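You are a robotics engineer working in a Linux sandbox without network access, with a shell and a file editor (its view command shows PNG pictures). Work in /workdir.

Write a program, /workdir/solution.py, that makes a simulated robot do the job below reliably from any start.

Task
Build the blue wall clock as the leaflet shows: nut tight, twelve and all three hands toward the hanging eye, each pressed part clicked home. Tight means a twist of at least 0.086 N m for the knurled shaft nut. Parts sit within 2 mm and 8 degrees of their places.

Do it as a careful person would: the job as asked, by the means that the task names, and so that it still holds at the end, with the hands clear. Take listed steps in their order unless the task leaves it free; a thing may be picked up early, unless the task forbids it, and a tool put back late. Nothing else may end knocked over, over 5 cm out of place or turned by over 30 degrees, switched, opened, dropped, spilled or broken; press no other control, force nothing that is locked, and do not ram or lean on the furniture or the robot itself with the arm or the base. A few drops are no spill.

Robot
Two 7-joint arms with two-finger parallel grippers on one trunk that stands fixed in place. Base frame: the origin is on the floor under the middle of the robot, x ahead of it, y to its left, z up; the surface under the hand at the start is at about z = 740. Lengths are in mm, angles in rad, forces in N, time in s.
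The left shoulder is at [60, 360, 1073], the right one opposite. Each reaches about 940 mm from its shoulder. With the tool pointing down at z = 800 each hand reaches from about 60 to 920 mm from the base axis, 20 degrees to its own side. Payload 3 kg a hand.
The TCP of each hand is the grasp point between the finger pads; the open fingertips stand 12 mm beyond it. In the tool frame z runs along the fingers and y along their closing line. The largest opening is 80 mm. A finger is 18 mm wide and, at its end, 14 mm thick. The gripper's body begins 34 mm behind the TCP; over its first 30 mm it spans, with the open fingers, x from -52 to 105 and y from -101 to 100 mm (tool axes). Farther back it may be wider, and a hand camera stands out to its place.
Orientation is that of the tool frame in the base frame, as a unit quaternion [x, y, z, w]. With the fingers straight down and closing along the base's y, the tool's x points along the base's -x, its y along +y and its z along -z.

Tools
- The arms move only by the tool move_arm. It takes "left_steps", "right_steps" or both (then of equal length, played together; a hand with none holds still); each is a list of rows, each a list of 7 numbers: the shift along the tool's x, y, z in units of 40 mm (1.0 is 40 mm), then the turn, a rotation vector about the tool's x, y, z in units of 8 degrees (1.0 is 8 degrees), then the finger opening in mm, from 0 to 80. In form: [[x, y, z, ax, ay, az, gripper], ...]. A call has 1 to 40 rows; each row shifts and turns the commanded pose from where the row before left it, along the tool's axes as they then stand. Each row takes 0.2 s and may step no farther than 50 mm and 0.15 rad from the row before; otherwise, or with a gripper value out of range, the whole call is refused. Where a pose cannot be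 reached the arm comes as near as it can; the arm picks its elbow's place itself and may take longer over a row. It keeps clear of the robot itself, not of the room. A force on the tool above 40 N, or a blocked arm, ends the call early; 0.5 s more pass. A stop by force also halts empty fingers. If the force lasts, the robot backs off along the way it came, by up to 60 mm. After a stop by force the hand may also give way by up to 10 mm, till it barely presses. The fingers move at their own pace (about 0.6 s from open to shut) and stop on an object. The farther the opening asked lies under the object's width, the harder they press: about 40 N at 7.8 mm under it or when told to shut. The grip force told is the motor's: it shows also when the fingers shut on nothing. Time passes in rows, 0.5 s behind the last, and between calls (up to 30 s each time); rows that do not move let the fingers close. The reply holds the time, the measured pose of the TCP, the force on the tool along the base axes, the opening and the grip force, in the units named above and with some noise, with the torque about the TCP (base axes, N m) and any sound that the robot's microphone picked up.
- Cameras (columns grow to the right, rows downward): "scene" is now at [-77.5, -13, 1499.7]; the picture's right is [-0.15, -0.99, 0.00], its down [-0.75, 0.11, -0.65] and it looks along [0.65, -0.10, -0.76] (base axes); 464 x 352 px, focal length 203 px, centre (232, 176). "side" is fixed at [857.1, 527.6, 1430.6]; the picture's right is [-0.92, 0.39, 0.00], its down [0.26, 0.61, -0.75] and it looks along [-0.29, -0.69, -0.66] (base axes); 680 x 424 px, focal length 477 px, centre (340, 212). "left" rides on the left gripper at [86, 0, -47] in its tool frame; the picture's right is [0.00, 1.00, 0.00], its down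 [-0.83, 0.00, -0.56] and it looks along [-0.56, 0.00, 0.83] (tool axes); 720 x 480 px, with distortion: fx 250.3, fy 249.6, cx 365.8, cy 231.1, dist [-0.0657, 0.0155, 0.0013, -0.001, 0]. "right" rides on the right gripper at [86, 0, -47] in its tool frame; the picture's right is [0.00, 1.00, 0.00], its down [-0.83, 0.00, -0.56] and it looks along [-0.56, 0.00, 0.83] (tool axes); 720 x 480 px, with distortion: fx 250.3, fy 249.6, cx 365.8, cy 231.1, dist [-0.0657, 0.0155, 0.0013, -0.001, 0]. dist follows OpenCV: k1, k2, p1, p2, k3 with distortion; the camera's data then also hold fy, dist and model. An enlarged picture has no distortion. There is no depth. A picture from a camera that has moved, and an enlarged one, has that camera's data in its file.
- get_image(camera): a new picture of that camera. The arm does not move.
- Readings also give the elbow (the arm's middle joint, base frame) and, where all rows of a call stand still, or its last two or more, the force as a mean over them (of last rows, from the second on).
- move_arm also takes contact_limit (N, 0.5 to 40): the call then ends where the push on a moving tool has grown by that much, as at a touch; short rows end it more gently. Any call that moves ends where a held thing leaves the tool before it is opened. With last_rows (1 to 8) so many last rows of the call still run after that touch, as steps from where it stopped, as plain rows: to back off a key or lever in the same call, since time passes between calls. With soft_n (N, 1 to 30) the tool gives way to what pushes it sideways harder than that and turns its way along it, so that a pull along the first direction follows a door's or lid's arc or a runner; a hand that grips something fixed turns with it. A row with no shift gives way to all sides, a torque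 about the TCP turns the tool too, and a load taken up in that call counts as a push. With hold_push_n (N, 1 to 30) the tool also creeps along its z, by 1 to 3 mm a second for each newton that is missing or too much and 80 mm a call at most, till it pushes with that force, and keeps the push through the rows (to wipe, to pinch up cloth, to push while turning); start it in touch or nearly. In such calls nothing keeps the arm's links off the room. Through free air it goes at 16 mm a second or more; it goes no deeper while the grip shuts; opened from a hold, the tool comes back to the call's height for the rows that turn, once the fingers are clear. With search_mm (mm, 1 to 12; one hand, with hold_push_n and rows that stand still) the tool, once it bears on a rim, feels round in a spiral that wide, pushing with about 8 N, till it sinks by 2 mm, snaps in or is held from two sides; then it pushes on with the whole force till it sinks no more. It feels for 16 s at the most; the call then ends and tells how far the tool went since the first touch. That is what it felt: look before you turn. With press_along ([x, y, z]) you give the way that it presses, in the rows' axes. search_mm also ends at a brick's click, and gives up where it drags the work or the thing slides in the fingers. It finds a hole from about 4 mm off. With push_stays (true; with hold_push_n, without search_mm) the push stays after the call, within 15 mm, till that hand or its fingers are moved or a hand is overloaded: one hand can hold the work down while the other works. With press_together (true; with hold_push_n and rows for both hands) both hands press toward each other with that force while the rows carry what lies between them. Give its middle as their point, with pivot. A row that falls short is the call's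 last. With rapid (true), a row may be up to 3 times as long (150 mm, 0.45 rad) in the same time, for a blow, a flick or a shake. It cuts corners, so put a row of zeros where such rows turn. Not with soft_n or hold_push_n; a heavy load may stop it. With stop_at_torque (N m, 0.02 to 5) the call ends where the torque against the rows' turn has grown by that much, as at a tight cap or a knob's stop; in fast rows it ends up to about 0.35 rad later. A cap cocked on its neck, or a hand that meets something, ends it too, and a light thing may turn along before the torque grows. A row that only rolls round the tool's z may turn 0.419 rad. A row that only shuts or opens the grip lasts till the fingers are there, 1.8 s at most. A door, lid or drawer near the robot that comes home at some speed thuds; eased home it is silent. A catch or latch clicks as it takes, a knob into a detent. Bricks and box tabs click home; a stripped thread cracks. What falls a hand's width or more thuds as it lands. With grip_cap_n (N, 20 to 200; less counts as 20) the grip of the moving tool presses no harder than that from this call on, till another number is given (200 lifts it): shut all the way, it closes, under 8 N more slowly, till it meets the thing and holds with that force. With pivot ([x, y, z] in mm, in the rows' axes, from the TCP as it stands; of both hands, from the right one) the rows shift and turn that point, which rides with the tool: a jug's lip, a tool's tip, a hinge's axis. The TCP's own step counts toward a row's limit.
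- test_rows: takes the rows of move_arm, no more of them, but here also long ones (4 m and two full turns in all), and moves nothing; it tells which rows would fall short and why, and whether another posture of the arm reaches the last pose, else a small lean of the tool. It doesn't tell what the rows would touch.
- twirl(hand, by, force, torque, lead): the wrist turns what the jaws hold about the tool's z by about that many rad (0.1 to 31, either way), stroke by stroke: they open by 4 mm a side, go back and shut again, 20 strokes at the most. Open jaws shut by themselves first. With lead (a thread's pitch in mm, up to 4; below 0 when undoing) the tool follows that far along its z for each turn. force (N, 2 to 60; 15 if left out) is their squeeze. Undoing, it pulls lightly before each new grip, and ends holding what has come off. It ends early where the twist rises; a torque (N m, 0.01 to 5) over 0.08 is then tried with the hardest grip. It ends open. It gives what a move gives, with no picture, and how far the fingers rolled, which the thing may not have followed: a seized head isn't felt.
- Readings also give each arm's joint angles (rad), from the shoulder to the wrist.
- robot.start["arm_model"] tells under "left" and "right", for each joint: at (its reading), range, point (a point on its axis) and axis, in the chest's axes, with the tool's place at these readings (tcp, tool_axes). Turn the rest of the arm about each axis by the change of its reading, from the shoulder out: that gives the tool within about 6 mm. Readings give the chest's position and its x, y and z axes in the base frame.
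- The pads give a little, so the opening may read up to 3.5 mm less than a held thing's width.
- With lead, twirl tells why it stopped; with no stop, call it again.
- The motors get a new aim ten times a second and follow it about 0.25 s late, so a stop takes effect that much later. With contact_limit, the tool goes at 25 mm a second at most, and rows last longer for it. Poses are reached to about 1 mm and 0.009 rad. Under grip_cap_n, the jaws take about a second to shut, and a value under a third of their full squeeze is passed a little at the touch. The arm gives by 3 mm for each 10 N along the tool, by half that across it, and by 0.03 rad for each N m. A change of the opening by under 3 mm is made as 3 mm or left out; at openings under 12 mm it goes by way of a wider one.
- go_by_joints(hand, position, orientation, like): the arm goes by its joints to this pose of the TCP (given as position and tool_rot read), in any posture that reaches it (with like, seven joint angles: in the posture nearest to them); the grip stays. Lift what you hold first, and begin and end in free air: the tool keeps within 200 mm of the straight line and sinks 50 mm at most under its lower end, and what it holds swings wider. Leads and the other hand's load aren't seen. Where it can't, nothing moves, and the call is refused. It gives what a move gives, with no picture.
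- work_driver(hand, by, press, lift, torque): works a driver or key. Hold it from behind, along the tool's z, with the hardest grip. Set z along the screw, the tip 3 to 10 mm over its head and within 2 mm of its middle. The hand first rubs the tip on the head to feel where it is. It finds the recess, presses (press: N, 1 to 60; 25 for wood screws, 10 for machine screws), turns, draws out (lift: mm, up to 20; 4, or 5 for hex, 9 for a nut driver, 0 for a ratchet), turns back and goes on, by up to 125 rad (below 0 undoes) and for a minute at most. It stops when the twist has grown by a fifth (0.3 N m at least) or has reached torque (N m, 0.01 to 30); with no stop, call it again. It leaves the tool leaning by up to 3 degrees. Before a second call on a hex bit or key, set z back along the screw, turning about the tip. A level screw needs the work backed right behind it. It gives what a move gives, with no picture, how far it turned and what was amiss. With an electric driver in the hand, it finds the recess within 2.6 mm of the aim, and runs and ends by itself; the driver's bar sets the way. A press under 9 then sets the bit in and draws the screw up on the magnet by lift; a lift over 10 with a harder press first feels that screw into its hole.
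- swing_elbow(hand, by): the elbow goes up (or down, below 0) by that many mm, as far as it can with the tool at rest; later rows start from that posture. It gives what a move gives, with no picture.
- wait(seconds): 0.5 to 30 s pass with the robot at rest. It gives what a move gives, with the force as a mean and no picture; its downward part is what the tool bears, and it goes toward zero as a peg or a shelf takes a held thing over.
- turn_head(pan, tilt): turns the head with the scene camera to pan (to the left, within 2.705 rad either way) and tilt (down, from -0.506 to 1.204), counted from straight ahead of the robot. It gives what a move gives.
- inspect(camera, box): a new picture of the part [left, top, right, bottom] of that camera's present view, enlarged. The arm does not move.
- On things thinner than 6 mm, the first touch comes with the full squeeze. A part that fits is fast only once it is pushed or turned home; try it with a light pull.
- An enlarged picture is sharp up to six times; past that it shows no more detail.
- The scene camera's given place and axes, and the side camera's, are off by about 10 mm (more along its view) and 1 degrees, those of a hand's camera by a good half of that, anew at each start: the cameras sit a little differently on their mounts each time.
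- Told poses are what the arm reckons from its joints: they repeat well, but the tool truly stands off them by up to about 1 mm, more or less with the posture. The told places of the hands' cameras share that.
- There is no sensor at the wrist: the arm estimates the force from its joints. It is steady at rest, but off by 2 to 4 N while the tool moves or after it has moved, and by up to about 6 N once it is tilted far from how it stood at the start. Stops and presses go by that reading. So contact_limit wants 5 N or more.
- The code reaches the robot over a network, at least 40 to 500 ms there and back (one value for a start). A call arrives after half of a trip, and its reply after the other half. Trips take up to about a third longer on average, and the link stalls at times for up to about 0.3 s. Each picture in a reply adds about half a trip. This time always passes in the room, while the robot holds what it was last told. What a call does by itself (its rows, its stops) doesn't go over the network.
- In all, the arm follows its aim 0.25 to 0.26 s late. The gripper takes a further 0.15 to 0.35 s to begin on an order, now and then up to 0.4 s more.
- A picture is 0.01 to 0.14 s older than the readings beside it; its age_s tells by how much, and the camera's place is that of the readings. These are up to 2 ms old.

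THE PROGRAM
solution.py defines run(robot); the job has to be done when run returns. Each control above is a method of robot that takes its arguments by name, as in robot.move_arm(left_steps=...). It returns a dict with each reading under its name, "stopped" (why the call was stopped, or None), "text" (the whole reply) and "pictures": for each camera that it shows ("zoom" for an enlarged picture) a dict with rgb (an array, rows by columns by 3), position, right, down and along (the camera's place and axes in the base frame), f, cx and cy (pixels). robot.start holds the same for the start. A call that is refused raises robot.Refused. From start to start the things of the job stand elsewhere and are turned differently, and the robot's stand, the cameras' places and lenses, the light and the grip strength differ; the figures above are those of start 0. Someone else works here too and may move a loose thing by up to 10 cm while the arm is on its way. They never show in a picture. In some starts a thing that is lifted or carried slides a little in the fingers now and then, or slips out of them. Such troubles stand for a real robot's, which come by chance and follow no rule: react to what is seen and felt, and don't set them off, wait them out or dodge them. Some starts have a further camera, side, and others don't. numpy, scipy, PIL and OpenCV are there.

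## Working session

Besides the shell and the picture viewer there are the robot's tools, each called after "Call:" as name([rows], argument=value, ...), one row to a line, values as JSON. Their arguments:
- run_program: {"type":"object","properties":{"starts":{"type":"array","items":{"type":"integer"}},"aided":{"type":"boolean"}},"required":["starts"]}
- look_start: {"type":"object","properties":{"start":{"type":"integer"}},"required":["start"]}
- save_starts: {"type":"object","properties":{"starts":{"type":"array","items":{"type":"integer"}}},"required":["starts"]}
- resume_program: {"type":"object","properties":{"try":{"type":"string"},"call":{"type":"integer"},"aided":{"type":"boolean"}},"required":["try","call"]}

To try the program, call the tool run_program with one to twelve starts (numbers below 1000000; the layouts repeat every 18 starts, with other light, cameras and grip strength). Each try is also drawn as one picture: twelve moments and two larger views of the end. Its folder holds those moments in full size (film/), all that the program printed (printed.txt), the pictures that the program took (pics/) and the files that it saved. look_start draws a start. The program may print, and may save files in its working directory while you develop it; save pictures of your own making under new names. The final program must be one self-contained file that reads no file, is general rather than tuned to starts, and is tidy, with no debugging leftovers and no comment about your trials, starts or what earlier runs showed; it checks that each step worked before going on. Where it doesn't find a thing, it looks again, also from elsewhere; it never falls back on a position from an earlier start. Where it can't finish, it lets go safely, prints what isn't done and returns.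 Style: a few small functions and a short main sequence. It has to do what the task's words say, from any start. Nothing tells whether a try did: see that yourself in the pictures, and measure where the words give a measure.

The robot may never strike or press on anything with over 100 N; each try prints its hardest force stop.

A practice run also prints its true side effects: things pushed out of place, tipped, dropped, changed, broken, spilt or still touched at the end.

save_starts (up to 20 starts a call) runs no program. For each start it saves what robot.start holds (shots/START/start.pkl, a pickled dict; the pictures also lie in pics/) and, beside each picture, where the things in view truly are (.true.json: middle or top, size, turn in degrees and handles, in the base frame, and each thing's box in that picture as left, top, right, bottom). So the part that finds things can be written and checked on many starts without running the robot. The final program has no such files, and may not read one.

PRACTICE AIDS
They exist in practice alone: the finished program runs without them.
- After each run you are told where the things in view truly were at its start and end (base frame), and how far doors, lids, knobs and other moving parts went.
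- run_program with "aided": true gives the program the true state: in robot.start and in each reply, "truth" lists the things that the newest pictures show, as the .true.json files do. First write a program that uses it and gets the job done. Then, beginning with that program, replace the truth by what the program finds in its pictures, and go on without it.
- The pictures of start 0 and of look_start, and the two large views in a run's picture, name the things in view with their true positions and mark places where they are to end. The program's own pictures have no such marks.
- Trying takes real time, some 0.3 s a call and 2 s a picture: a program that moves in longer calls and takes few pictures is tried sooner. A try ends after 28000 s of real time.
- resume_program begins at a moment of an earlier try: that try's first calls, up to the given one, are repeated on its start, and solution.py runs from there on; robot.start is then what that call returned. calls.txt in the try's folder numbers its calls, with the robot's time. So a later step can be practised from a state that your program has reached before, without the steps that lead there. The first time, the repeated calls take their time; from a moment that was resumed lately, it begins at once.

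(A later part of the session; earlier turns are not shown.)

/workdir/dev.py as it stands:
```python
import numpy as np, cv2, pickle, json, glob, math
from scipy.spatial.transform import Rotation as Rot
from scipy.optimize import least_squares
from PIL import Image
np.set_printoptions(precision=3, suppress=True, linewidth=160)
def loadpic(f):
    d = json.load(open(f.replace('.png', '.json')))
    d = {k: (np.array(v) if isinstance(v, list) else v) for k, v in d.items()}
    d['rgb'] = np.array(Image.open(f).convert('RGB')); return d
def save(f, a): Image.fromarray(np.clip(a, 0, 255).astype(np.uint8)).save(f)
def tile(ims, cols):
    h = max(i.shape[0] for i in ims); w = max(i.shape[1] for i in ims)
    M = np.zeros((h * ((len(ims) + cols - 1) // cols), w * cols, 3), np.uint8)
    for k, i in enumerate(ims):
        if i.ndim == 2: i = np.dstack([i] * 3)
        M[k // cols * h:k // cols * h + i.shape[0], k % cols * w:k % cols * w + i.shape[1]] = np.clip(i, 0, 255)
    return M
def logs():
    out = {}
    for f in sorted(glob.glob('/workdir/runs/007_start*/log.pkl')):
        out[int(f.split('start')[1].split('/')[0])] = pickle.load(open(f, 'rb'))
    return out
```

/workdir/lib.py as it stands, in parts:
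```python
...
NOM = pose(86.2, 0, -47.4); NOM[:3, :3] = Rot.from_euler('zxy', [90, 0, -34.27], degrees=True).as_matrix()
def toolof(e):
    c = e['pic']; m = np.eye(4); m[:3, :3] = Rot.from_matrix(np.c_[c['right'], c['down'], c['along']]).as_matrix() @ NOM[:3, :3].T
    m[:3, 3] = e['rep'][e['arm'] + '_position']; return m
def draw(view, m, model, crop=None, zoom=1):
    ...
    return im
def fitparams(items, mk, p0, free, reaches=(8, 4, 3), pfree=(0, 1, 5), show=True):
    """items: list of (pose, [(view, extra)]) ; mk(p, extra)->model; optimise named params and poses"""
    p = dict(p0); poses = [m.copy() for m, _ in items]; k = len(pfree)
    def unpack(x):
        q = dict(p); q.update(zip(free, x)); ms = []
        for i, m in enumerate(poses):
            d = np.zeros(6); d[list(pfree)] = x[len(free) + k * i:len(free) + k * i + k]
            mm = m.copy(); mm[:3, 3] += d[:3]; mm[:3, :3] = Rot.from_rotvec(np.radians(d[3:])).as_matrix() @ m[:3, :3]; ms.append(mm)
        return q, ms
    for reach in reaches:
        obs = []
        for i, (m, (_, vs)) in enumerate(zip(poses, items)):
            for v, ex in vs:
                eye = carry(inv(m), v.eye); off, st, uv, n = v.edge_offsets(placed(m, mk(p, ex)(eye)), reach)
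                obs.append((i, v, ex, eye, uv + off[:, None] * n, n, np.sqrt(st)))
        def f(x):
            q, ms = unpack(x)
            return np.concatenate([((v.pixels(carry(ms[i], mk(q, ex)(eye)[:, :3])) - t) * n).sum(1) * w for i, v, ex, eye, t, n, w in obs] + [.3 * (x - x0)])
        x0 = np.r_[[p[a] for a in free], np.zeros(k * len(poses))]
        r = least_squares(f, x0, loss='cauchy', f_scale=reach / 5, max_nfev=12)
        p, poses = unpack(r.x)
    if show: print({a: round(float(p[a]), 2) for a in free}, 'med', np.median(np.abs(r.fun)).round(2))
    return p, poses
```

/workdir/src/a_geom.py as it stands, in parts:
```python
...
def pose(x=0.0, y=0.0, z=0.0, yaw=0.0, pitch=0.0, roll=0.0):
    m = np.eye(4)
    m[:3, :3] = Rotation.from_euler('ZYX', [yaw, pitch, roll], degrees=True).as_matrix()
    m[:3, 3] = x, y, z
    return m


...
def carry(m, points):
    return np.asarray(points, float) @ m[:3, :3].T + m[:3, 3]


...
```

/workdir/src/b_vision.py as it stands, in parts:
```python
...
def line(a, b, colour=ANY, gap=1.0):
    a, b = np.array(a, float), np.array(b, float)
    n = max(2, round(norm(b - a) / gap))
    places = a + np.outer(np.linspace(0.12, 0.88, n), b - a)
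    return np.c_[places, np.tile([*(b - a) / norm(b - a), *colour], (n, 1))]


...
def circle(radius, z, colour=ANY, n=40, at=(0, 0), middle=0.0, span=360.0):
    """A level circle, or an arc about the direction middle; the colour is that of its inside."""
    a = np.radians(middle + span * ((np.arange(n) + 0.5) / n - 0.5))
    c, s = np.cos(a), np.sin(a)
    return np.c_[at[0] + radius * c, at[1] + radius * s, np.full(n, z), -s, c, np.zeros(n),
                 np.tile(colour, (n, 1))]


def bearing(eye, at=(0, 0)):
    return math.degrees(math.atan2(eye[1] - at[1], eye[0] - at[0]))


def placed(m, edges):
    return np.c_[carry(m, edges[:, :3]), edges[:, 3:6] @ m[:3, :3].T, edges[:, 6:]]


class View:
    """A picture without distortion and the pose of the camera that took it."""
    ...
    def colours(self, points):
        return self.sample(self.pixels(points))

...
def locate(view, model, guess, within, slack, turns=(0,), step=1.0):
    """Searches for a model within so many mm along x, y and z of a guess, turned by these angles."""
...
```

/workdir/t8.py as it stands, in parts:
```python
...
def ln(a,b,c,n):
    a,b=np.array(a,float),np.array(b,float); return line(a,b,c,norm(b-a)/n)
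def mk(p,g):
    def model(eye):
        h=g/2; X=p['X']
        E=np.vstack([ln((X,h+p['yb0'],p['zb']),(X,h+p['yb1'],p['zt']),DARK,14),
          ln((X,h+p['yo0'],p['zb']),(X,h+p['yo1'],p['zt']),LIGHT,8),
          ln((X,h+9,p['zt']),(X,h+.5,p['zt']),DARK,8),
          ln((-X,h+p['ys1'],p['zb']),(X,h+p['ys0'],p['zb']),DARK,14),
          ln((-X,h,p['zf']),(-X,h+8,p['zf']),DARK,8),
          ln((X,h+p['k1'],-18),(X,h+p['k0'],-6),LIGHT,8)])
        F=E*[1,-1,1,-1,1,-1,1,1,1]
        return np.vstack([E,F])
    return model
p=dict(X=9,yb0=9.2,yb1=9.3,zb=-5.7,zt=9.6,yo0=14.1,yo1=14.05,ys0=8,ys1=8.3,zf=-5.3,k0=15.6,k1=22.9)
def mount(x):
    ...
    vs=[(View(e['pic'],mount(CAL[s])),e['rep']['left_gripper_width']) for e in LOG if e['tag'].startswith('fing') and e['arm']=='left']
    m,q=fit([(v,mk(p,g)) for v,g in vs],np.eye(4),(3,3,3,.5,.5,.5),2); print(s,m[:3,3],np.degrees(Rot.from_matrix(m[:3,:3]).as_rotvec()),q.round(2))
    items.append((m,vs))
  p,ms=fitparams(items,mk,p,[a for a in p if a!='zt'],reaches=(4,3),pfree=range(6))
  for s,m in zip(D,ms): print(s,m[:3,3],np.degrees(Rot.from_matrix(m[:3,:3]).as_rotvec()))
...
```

View /tmp/a.png

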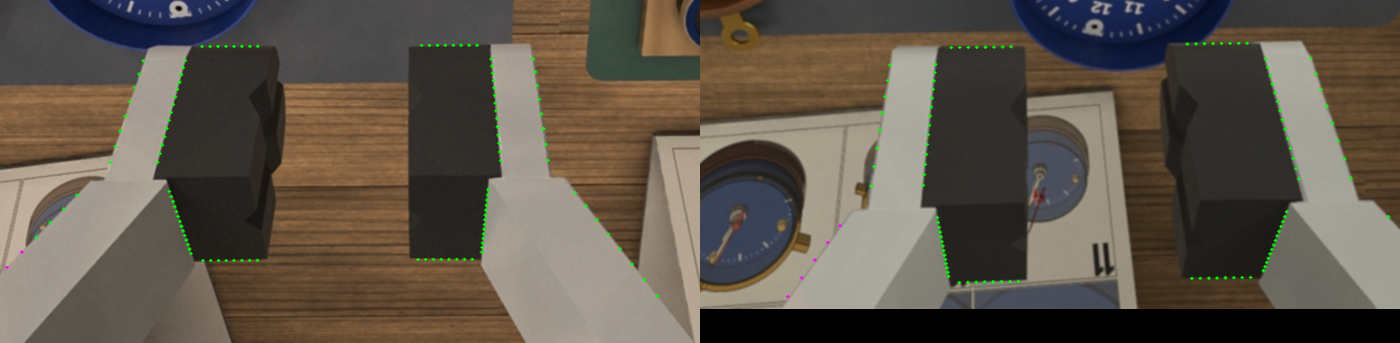

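```bash
cd /workdir; python3 - <<'E'
import re
s=open('lib.py').read()
s=s.replace("show=True):","show=True, gauge=False):").replace("+ [.3 * (x - x0)])","+ [.3 * (x - x0)] + ([300 * np.mean([np.r_[m[:3, 3], np.degrees(Rot.from_matrix(m[:3, :3]).as_rotvec())] for m in ms], 0)] if gauge else []))")
s=s.replace("r = least_squares(f, x0, loss='cauchy', f_scale=reach / 5, max_nfev=12)","r = least_squares(f, x0, loss='soft_l1' if gauge else 'cauchy', f_scale=reach / 10 if gauge else reach / 5, max_nfev=25)")
open('lib.py','w').write(s)
s=open('t8.py').read()
s=s.replace("ln((X,h+p['yb0'],p['zb']),(X,h+p['yb1'],p['zt'])","ln((X,h+p['yb0'],p['zb']),(p['X1'],h+p['yb1'],p['zt'])").replace("(X,h+p['yo1'],p['zt'])","(p['X1'],h+p['yo1'],p['zt'])").replace("ln((X,h+9,p['zt']),(X,h+.5,p['zt'])","ln((p['X1'],h+9,p['zt']),(p['X1'],h+.5,p['zt'])")
s=s.replace("ln((-X,h+p['ys1'],p['zb'])","ln((-X,h+p['ys1'],p['zf'])").replace("ln((X,h+p['k1'],-18),(X,h+p['k0'],-6),LIGHT,8)","ln((p['X2'],h+p['k1'],-18),(X,h+p['k0'],-6),DARK,8),ln((X,h+9.4,p['zb']),(X,h+8,p['zb']),DARK,3)").replace("p=dict(X=9,","p=dict(X1=9,X2=9,X=9,")
s=s.replace("[a for a in p if a!='zt'],reaches=(4,3),pfree=range(6))","list(p),reaches=(4,3,3),pfree=range(6),gauge=True)").replace("; print(s,m[:3,3],np.degrees(Rot.from_matrix(m[:3,:3]).as_rotvec()),q.round(2))","")
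open('t8.py','w').write(s)
E
python3 t8.py
```

```text
{'X1': 7.84, 'X2': 9.83, 'X': 8.68, 'yb0': 9.33, 'yb1': 9.62, 'zb': -6.13, 'zt': 9.69, 'yo0': 14.18, 'yo1': 14.41, 'ys0': 8.17, 'ys1': 8.16, 'zf': -6.2, 'k0': 15.49, 'k1': 22.48} med 0.21
18 [ 0.396 -0.081  0.482] [ 0.023  0.146 -0.01 ]
19 [ 0.698  0.119 -0.038] [ 0.166 -0.165 -0.142]
22 [ 0.374  0.075 -0.25 ] [ 0.054 -0.356 -0.121]
24 [ 0.966  0.024 -0.01 ] [ 0.181 -0.267  0.782]
26 [0.36  0.07  0.053] [ 0.005 -0.084 -0.262]
27 [ 0.455 -0.141  0.182] [ 0.046  0.087 -0.225]
33 [ 0.837 -0.042 -0.133] [-0.017 -0.218 -0.177]
35 [ 0.332 -0.185 -0.286] [-0.008  0.857  0.148]
```

```bash
cd /workdir; python3 - <<'E'
s=open('lib.py').read()
a=s.index("        r = least_squares(f, x0, loss='soft_l1' if gauge"); b=s.index("        p, poses = unpack(r.x)")
s=s[:a]+"""        x = x0.copy(); nfix = len(x0) + (6 if gauge else 0)
        for sc in (reach / 2, reach / 4, reach / 8):
            e = f(x); w = 1 / np.sqrt(1 + (e / sc) ** 2); w[-nfix:] = 1
            r = least_squares(lambda y: f(y) * w, x, max_nfev=3); x = r.x
"""+s[b:]
open('lib.py','w').write(s)
s=open('t8.py').read()
s=s.replace("(-X,","(p['Xf'],").replace("p['zf']","p['zb']").replace("zf=-5.3,","Xf=-9,").replace("pfree=range(6)","pfree=(0,1,2,5)").replace("(3,3,3,.5,.5,.5)","(3,3,3,0,0,.5)")
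open('t8.py','w').write(s)
E
python3 t8.py
```

```text
{'X1': 8.15, 'X2': 9.11, 'X': 9.87, 'yb0': 9.08, 'yb1': 9.73, 'zb': -6.34, 'zt': 9.87, 'yo0': 13.97, 'yo1': 14.51, 'ys0': 8.05, 'ys1': 8.07, 'Xf': -7.77, 'k0': 15.15, 'k1': 23.02} med 0.18
18 [-0.171 -0.05   0.499] [0.   0.   0.06]
19 [ 0.17   0.116 -0.046] [ 0.     0.    -0.352]
22 [-0.225  0.094 -0.277] [ 0.     0.    -0.064]
24 [ 0.483  0.01  -0.051] [-0.     0.     0.549]
26 [-0.207  0.09   0.065] [-0.     0.    -0.199]
27 [-0.136 -0.121  0.19 ] [ 0.     0.    -0.188]
33 [ 0.27  -0.016 -0.132] [-0.     0.    -0.101]
35 [-0.183 -0.145 -0.248] [-0.     0.     0.287]
```

```bash
cd /workdir; cat > t8.py <<'E'
from lib import *
D=logs(); CAL=pickle.load(open('dialcal.pkl','rb'))
SEG=[((9,9.3,-6),(9,9.4,9.6),DARK,14),((9,14.1,-6),(9,14.2,9.6),LIGHT,8),((8.7,9,9.6),(8.7,.5,9.6),DARK,8),((-8.7,8.1,-6),(9,8.1,-6),DARK,14),((-8.7,0,-6),(-8.7,8,-6),DARK,8),((9.2,22.9,-18),(9,15.5,-6),DARK,8)]
p={f'{i}{j}{k}':s[j][k] for i,s in enumerate(SEG) for j in (0,1) for k in range(3)}
def mk(p,g):
    E=[]
    for i,s in enumerate(SEG):
        a,b=[np.array([p[f'{i}{j}{k}'] for k in range(3)])+[0,g/2,0] for j in (0,1)]; E.append(line(a,b,s[2],norm(b-a)/s[3]))
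    E=np.vstack(E); E=np.vstack([E,E*[1,-1,1,-1,1,-1,1,1,1]])
    return lambda eye:E
def mount(x):
    m=NOM.copy(); m[:3,3]+=x[:3]; m[:3,:3]=m[:3,:3]@Rot.from_rotvec(x[3:6]).as_matrix(); return m
if __name__=='__main__':
  items=[]; ims=[]
  for s,(LOG,T) in D.items():
    vs=[(View(e['pic'],mount(CAL[s])),e['rep']['left_gripper_width']) for e in LOG if e['tag'].startswith('fing') and e['arm']=='left']
    m,q=fit([(v,mk(p,g)) for v,g in vs],np.eye(4),(3,3,3,0,0,.5),2)
    items.append((m,vs))
  free=[a for a in p if not (a[0] in '015' and a[2]=='2') and not (a[0] in '24' and a[2]=='1') and not (a[0]=='3' and a[2]=='0')]
  p,ms=fitparams(items,mk,p,free,reaches=(4,3),pfree=(0,1,2,5),gauge=True,show=False)
  for i,s in enumerate(SEG): print([tuple(round(float(p[f'{i}{j}{k}']),2) for k in range(3)) for j in (0,1)])
  for s,m,(_,vs) in zip(D,ms,items):
    m2,q=fit([(v,mk(p,g)) for v,g in vs],m,(3,3,3,1,1,1),.5)
    print(s,m[:3,3],np.degrees(Rot.from_matrix(m[:3,:3]).as_rotvec()),m2[:3,3],np.degrees(Rot.from_matrix(m2[:3,:3]).as_rotvec()),q.round(2))
  pickle.dump(p,open('fing.pkl','wb'))
E
time python3 t8.py
```

```text
[(8.97, 9.43, -6.0), (8.73, 9.5, 9.6)]
[(9.22, 14.18, -6.0), (8.67, 14.3, 9.6)]
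[(6.91, 9.0, 10.83), (5.84, 0.5, 11.38)]
[(-8.7, 8.04, -6.37), (9.0, 8.02, -6.37)]
[(-8.67, 0.0, -5.86), (-8.69, 8.0, -6.06)]
[(8.3, 23.58, -18.0), (9.79, 15.18, -6.0)]
18 [-0.134 -0.051  0.503] [ 0.    -0.     0.029] [-0.146 -0.063  0.501] [ 0.002  0.127 -0.058] 0.81
19 [ 0.09   0.131 -0.099] [ 0.     0.    -0.323] [ 0.063  0.117 -0.078] [ 0.072 -0.053 -0.308] 0.58
22 [-0.115  0.1   -0.244] [ 0.     0.    -0.056] [-0.106  0.093 -0.248] [ 0.107 -0.251 -0.072] 0.81
24 [ 0.369 -0.005 -0.092] [-0.     0.     0.623] [ 0.336 -0.02  -0.061] [ 0.056 -0.056  0.596] 0.65
26 [-0.288  0.086  0.059] [-0.     0.    -0.188] [-0.294  0.063  0.057] [-0.009  0.02  -0.288] 0.71
27 [-0.046 -0.121  0.217] [ 0.     0.    -0.234] [-0.056 -0.135  0.212] [ 0.011  0.117 -0.275] 0.81
33 [ 0.262 -0.021 -0.137] [-0.     0.    -0.113] [ 0.263 -0.048 -0.133] [-0.034 -0.115 -0.228] 0.71
35 [-0.137 -0.147 -0.209] [0.    0.    0.253] [-0.16  -0.176 -0.227] [-0.016  0.432  0.133] 0.84
real	0m6.117s
user	0m7.425s
sys	0m0.204s
```

```bash
cd /workdir; cat > src/c_models.py <<'E'

# ---------------------------------------------------------------- the things' shapes

def fingers(opening):
    """The edges of both fingers, in the tool's frame."""
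    one = placed(pose(y=opening / 2), np.vstack([
        line((8.95, 9.43, -6), (8.75, 9.5, 9.6), DARK), line((9.2, 14.18, -6), (8.7, 14.3, 9.6), LIGHT, 2),
        line((8.7, 9, 9.5), (8.7, 0.5, 9.3), DARK), line((-8.7, 8.03, -6.37), (9, 8.03, -6.37), DARK, 1.2),
        line((-8.7, 0, -5.9), (-8.7, 8, -6), DARK), line((8.3, 23.58, -18), (9.8, 15.18, -6), DARK, 2)]))
    return lambda eye: np.vstack([one, one * [1, -1, 1, -1, 1, -1, 1, 1, 1]])

E
cat > t9.py <<'E'
from lib import *
D=logs(); CAL=pickle.load(open('dialcal.pkl','rb')); M={}
import time
for s,(LOG,T) in D.items():
  for arm in ('left','right'):
    t=time.time()
    vs=[(View(e['pic'],NOM),fingers(e['rep'][arm+'_gripper_width'])) for e in LOG if e['tag'].startswith('fing') and e['arm']==arm]
    m,q0=locate(*vs[2],np.eye(4),(14,14,18),(3,3,3,.5,.5,.5),step=2)
    m,q=fit(vs,m,(3,3,3,.5,.5,.5),1); mt=inv(m)@NOM; M[s,arm]=mt
    print(s,arm,mt[:3,3]-NOM[:3,3],np.degrees(Rot.from_matrix(NOM[:3,:3].T@mt[:3,:3]).as_rotvec()),q0.round(2),q.round(2),(CAL[s][:3],np.degrees(CAL[s][3:6])) if arm=='left' and 0 else '',round(time.time()-t,1))
pickle.dump(M,open('mounts.pkl','wb'))
E
python3 t9.py
cat >> lib.py <<'E'
def views(tag):
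    """[(start, view, truth dict)] of the data set"""
    M = pickle.load(open('/workdir/mounts.pkl', 'rb')); out = []
    for s, (LOG, T) in logs().items():
        for e in LOG:
            if e['tag'] == tag: out.append((s, View(e['pic'], toolof(e) @ M[s, e['arm']]), T))
    return out
def truth(T, name):
    ts = [t for t in T if t['name'] == name]; t = ts[0]
    return pose(*t['centre'][:2], t['foot_top_z'][0], t['yaw'])
def ortho(v, m, z, half, res, grid=10):
    n = int(2 * half / res); g = (np.arange(n) - (n - 1) / 2) * res; X, Y = np.meshgrid(g, -g)
    im = np.clip(v.colours(carry(m, np.stack([X, Y, X * 0 + z], -1))) * 1.3, 0, 255).astype(np.uint8).copy()
    if grid:
        for a in np.arange(-(half // grid), half // grid + 1) * grid:
            for b in np.arange(-(half // grid), half // grid + 1) * grid:
                cv2.circle(im, (round(a / res + (n - 1) / 2), round(b / res + (n - 1) / 2)), 1 if a or b else 3, (0, 255, 0), -1)
    return im
E
python3 -c "
from lib import *
V=views('wooden clock case'); s,v,T=V[0]; m=truth(T,'wooden clock case')
ims=[ortho(v,m,23,100,.35),ortho(v,m,9,100,.35)]
V=views('quartz clock movement'); s,v,T=V[2]; m=truth(T,'quartz clock movement'); ims+=[ortho(v,m,16,45,.16)]
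s,v,T=V[0]; m=truth(T,'quartz clock movement'); ims+=[ortho(v,m,16,45,.16)]
V=views('glazed clock bezel'); s,v,T=V[1]; m=truth(T,'glazed clock bezel'); ims+=[ortho(v,m,14,100,.35)]
V=views('long clock hand'); s,v,T=V[2]; m=truth(T,'long clock hand'); ims+=[ortho(v,m,2,75,.265)]
save('/tmp/a.png',tile(ims,3))
"
```

```text
18 left [ 1.688  9.039 -0.472] [-0.001  0.022  0.291] 0.9 0.83  0.2
18 right [-2.783  3.131  5.164] [ 0.187  0.294 -0.114] 0.87 0.82  0.2
19 left [-8.418  0.198 11.77 ] [ 0.575 -0.028 -0.224] 0.79 0.58  0.2
19 right [-0.558 -2.49  -5.952] [-0.827 -0.591  0.795] 0.89 0.87  0.1
22 left [  6.505   0.146 -10.381] [ 0.099  0.601 -0.012] 0.83 0.84  0.1
22 right [ 2.743  7.287 -4.255] [-0.243  0.257 -0.079] 0.88 0.84  0.1
24 left [-1.846 -6.669  9.09 ] [0.412 0.248 0.779] 0.87 0.62  0.1
24 right [ 0.774 -0.557 -2.33 ] [-0.188  0.023  0.628] 0.9 0.87  0.1
26 left [-3.121 -0.459  7.696] [ 0.831 -0.48   0.171] 0.83 0.69  0.1
26 right [-4.315  0.201  0.665] [0.389 0.051 0.36 ] 0.92 0.87  0.1
27 left [-3.474  7.087 -2.138] [-0.688  0.152  0.102] 0.79 0.82  0.1
27 right [-2.94  -2.246 -6.85 ] [-0.322  0.09   0.12 ] 0.89 0.87  0.1
33 left [-6.485 -1.88   5.848] [ 0.469 -0.236  0.104] 0.89 0.74  0.1
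33 right [ 2.582 -3.849 -4.821] [ 0.162 -0.31   0.611] 0.86 0.85  0.1
35 left [ 3.889  6.567 -6.913] [-0.391 -0.21  -0.253] 0.84 0.84  0.1
35 right [-1.378  3.245  4.328] [ 0.13  -0.099  0.636] 0.91 0.86  0.1
```

View /tmp/a.png

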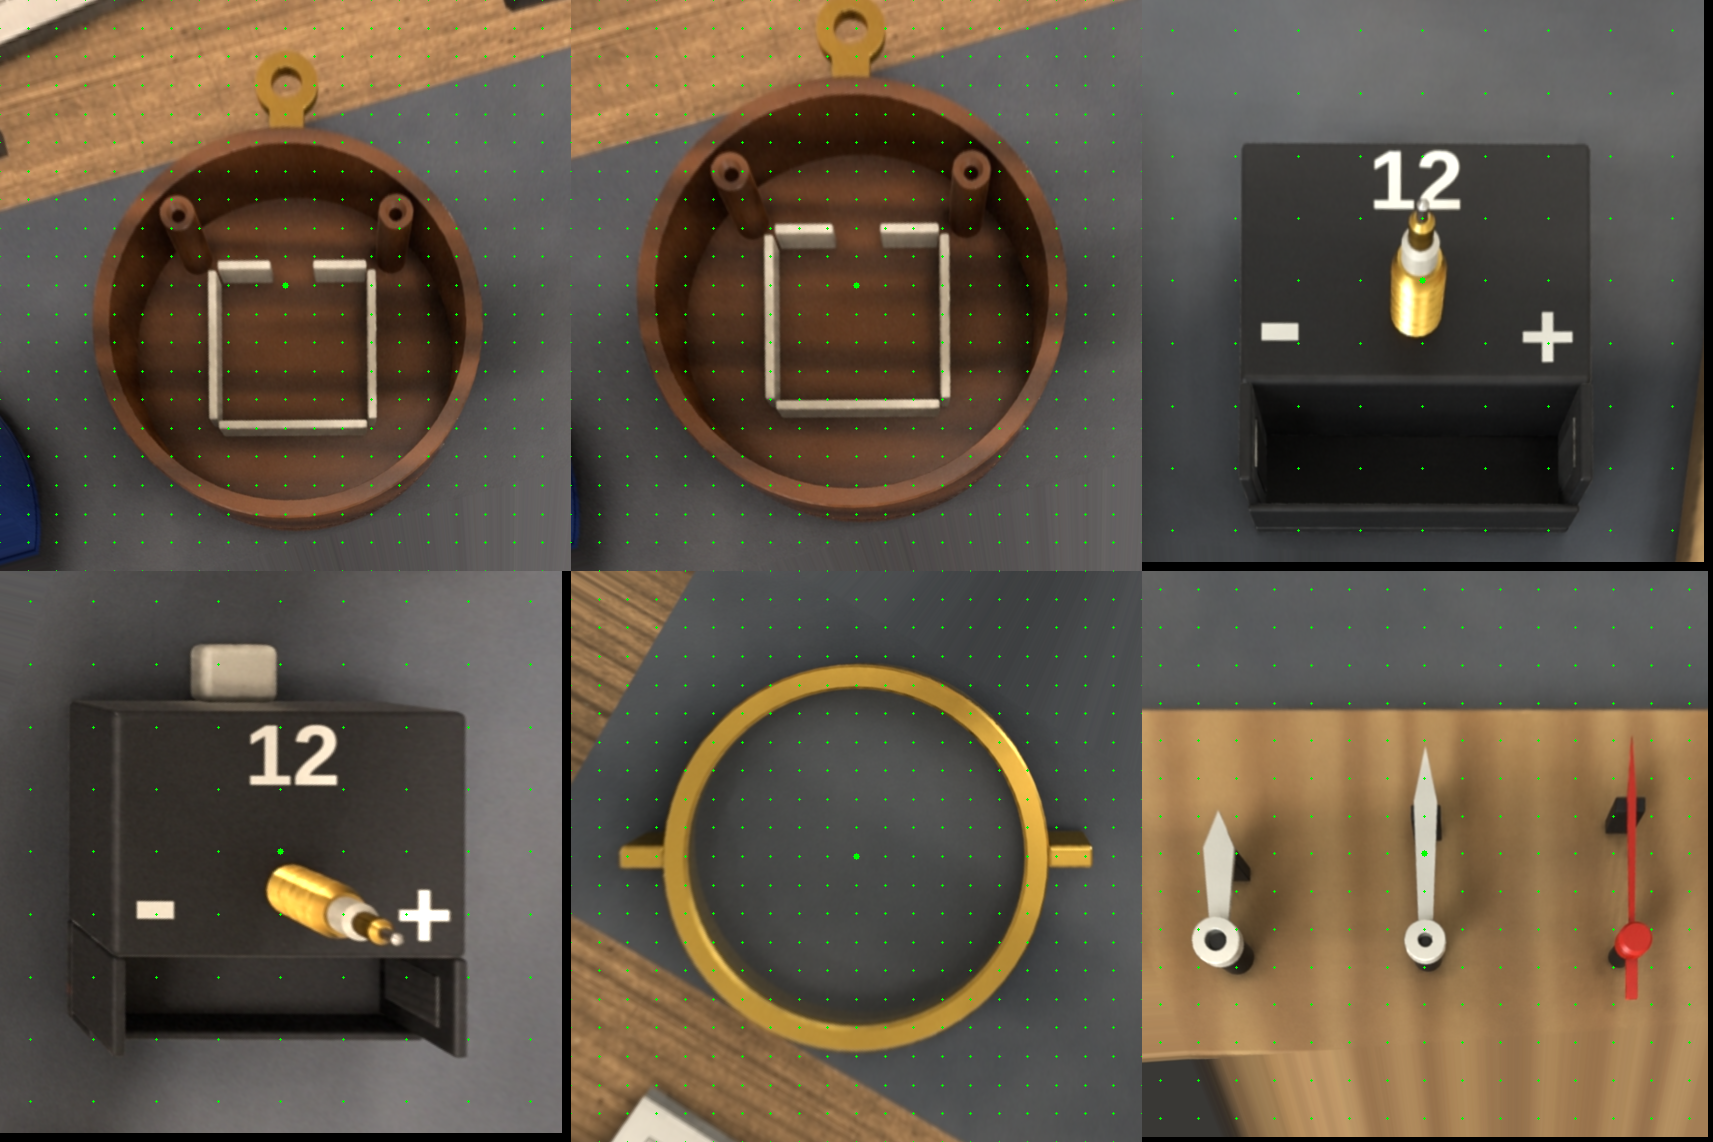

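```bash
cd /workdir; sed -i 's/line((8.7, 9, 9.5), (8.7, 0.5, 9.3), DARK)/line((6.9, 9, 10.83), (5.85, 0.5, 11.38), DARK)/; s/line((-8.7, 0, -5.9), (-8.7, 8, -6), DARK)/line((-8.7, 0, -5.86), (-8.7, 8, -6.06), DARK)/' src/c_models.py
cat > t9.py <<'E'
from lib import *
D=logs(); CAL=pickle.load(open('dialcal.pkl','rb')); M={}
for s,(LOG,T) in D.items():
  for arm in ('left','right'):
    E=[e for e in LOG if e['tag'].startswith('fing') and e['arm']==arm]
    vs=[(View(e['pic'],NOM),fingers(e['rep'][arm+'_gripper_width'])) for e in E]
    m,q0=locate(*vs[2],np.eye(4),(14,14,18),(3,3,3,.5,.5,.5),step=2)
    m,q=fit(vs,m,(3,3,3,.5,.5,.5),1); mt=inv(m)@NOM
    if arm=='left':
        m0=mt.copy(); m0[:3,:3]=NOM[:3,:3]@Rot.from_rotvec(CAL[s][3:6]).as_matrix()
        m,q=fit([(View(e['pic'],m0),fingers(e['rep'][arm+'_gripper_width'])) for e in E],np.eye(4),(3,3,3,0,0,.5),2)
        m1=inv(m)@m0; d=m1@inv(mt); print(s,carry(d,[0,0,10])-[0,0,10],np.degrees(Rot.from_matrix(d[:3,:3]).as_rotvec()),q.round(2)); mt=m1
    M[s,arm]=mt
pickle.dump(M,open('mounts.pkl','wb'))
E
python3 t9.py
cat > t10.py <<'E'
from lib import *
def rect(x0,x1,y0,y1,z,c,n=10,ends=True):
    P=[(x0,y0),(x1,y0),(x1,y1),(x0,y1)]; E=[]
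    for i in range(4):
        a,b=np.array([*P[i],z]),np.array([*P[(i+1)%4],z]); E.append(line(a,b,c,norm(b-a)/n))
    return E
def ln(a,b,c,n): a,b=np.array(a,float),np.array(b,float); return line(a,b,c,norm(b-a)/n)
def rib(a,b,w,z0,z1,eye):
    # silhouette of a wall from a to b: top or bottom edge by the side the eye is on
    a,b=np.array(a,float),np.array(b,float); E=[]
    for u,v in ((a,b),(b,a)):
        t=(v-u)/norm(v-u); n=np.array([t[1],-t[0]]); z=z0 if (eye[:2]-u)@n>w/2 else z1
        E.append(ln((*(u+n*w/2),z),(*(v+n*w/2),z),LIGHT,10))
    return E
def case(p,ex):
    def model(eye):
        b=bearing(eye); r=p['r']
        E=[circle(p['ro'],p['zt'],ANY,40,middle=b+180,span=200),circle(p['ri'],p['zi'],DARK,60)]
        for sx in(-1,1): E+=[circle(p['hr'],p['hz'],DARK,10,(sx*p['hx'],p['hy']))]
        for a,c in (((-r,-27),(-r,27)),((r,-27),(r,27)),((-27,-r),(27,-r)),((-27,r),(-9,r)),((9,r),(27,r))): E+=rib(a,c,p['w'],p['z0'],p['z1'],eye)
        E+=[circle(p['er'],p['ez'],(.7,.3,-.65),16,(0,p['ey']),90,240)]
        return np.vstack(E)
    return model
p=dict(ro=68,ri=62.5,zt=23,zi=23,hr=2.3,hz=23,hx=38,hy=38.5,r=30,w=3,z0=4,z1=10,er=11,ez=23,ey=84)
V=views('wooden clock case'); items=[]
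for s,v,T in V:
    m,q=fit([(v,case(p,0))],truth(T,'wooden clock case')@pose(y=-13.5),(2,2,0,0,0,1),2); items.append((m,[(v,0)]))
p,ms=fitparams(items,case,p,[a for a in p if a!='zt'],pfree=(0,1,2,5))
print([round(m[2,3]-740,1) for m in ms])
ims=[draw(items[i][1][0][0],ms[i],case(p,0),15,560) for i in (0,4)]
def mov(p,ex):
    def model(eye):
        z=p['z']; h=p['h']
        E=[ln((h,-10,z),(h,h,z),ANY,10),ln((h,h,z),(-h,h,z),ANY,10),ln((-h,h,z),(-h,-10,z),ANY,10),ln((-25,p['by'],z),(25,p['by'],z),ANY,10)]
        E+=rect(p['m0'],p['m1'],p['my']-p['mw'],p['my']+p['mw'],z,LIGHT,4)
        x,y,a,w=p['px'],p['py'],p['pa'],p['pw']
        pts=[(w,w),(w,a),(-w,a),(-w,w),(-a,w),(-a,-w),(-w,-w),(-w,-a),(w,-a),(w,-w),(a,-w),(a,w)]
        E+=[ln((x+pts[i][0],y+pts[i][1],z),(x+pts[(i+1)%12][0],y+pts[(i+1)%12][1],z),LIGHT,3) for i in range(12)]
        E+=[ln((p['o0'],p['oy'],z),(p['o0']+6,p['oy'],z),LIGHT,4),ln((p['t0'],p['oy'],z),(p['t0']+6,p['oy'],z),LIGHT,4),ln((p['o1'],20,z),(p['o1'],26,z),LIGHT,5),ln((p['o2'],24,z),(p['o2'],20,z),LIGHT,5)]
        return np.vstack(E)
    return model
p=dict(z=17.5,h=28,by=-10.5,m0=-24,m1=-18.5,my=-3,mw=1.4,px=21,py=-3.5,pa=3.9,pw=.75,o0=-7,t0=1,oy=17,o1=-2.7,o2=-4.6)
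V=views('quartz clock movement'); items=[]
for k in range(0,16,2):
    s,v,T=V[k]; vs=[V[k][1],V[k+1][1]]
    m,q=fit([(v,mov(p,0)) for v in vs],truth(T,'quartz clock movement')@pose(y=-5),(2,2,1,0,0,1),1.5); items.append((m,[(v,0) for v in vs]))
p,ms=fitparams(items,mov,p,[a for a in p if a not in('z','o0','t0')],pfree=(0,1,2,5))
print([round(m[2,3]-740,1) for m in ms])
ims+=[draw(items[1][1][1][0],ms[1],mov(p,0),35,560)]
save('/tmp/a.png',tile(ims,3))
E
python3 t10.py
```

```text
18 [ 0.014 -0.    -0.004] [-0.002  0.101 -0.01 ] 0.81
19 [-0.028  0.003  0.017] [ 0.077 -0.056  0.119] 0.6
22 [-0.013  0.018  0.005] [ 0.089 -0.028  0.106] 0.84
24 [-0.04  -0.009  0.021] [ 0.056 -0.045  0.088] 0.67
26 [ 0.011 -0.001 -0.005] [-0.012  0.089 -0.018] 0.74
27 [ 0.012  0.001 -0.002] [0.012 0.113 0.013] 0.83
33 [-0.007 -0.002  0.001] [-0.037 -0.103 -0.052] 0.74
35 [ 0.059  0.    -0.022] [-0.014  0.467 -0.017] 0.85
{'ro': 67.9, 'ri': 62.18, 'zi': 23.01, 'hr': 2.13, 'hz': 21.96, 'hx': 38.12, 'hy': 38.15, 'r': 30.1, 'w': 3.05, 'z0': 5.7, 'z1': 11.87, 'er': 10.88, 'ez': 21.51, 'ey': 85.5} med 0.09
[np.float64(0.6), np.float64(0.7), np.float64(-0.3), np.float64(0.5), np.float64(-0.6), np.float64(-0.1), np.float64(-0.2), np.float64(-0.3)]
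{'h': 27.62, 'by': -10.85, 'm0': -24.48, 'm1': -18.61, 'my': -3.09, 'mw': 1.4, 'px': 20.83, 'py': -3.81, 'pa': 3.98, 'pw': 0.91, 'oy': 16.68, 'o1': -2.46, 'o2': -4.44} med 0.26
[np.float64(0.5), np.float64(-0.4), np.float64(-1.0), np.float64(-0.2), np.float64(-0.7), np.float64(-0.0), np.float64(0.7), np.float64(0.6)]
```

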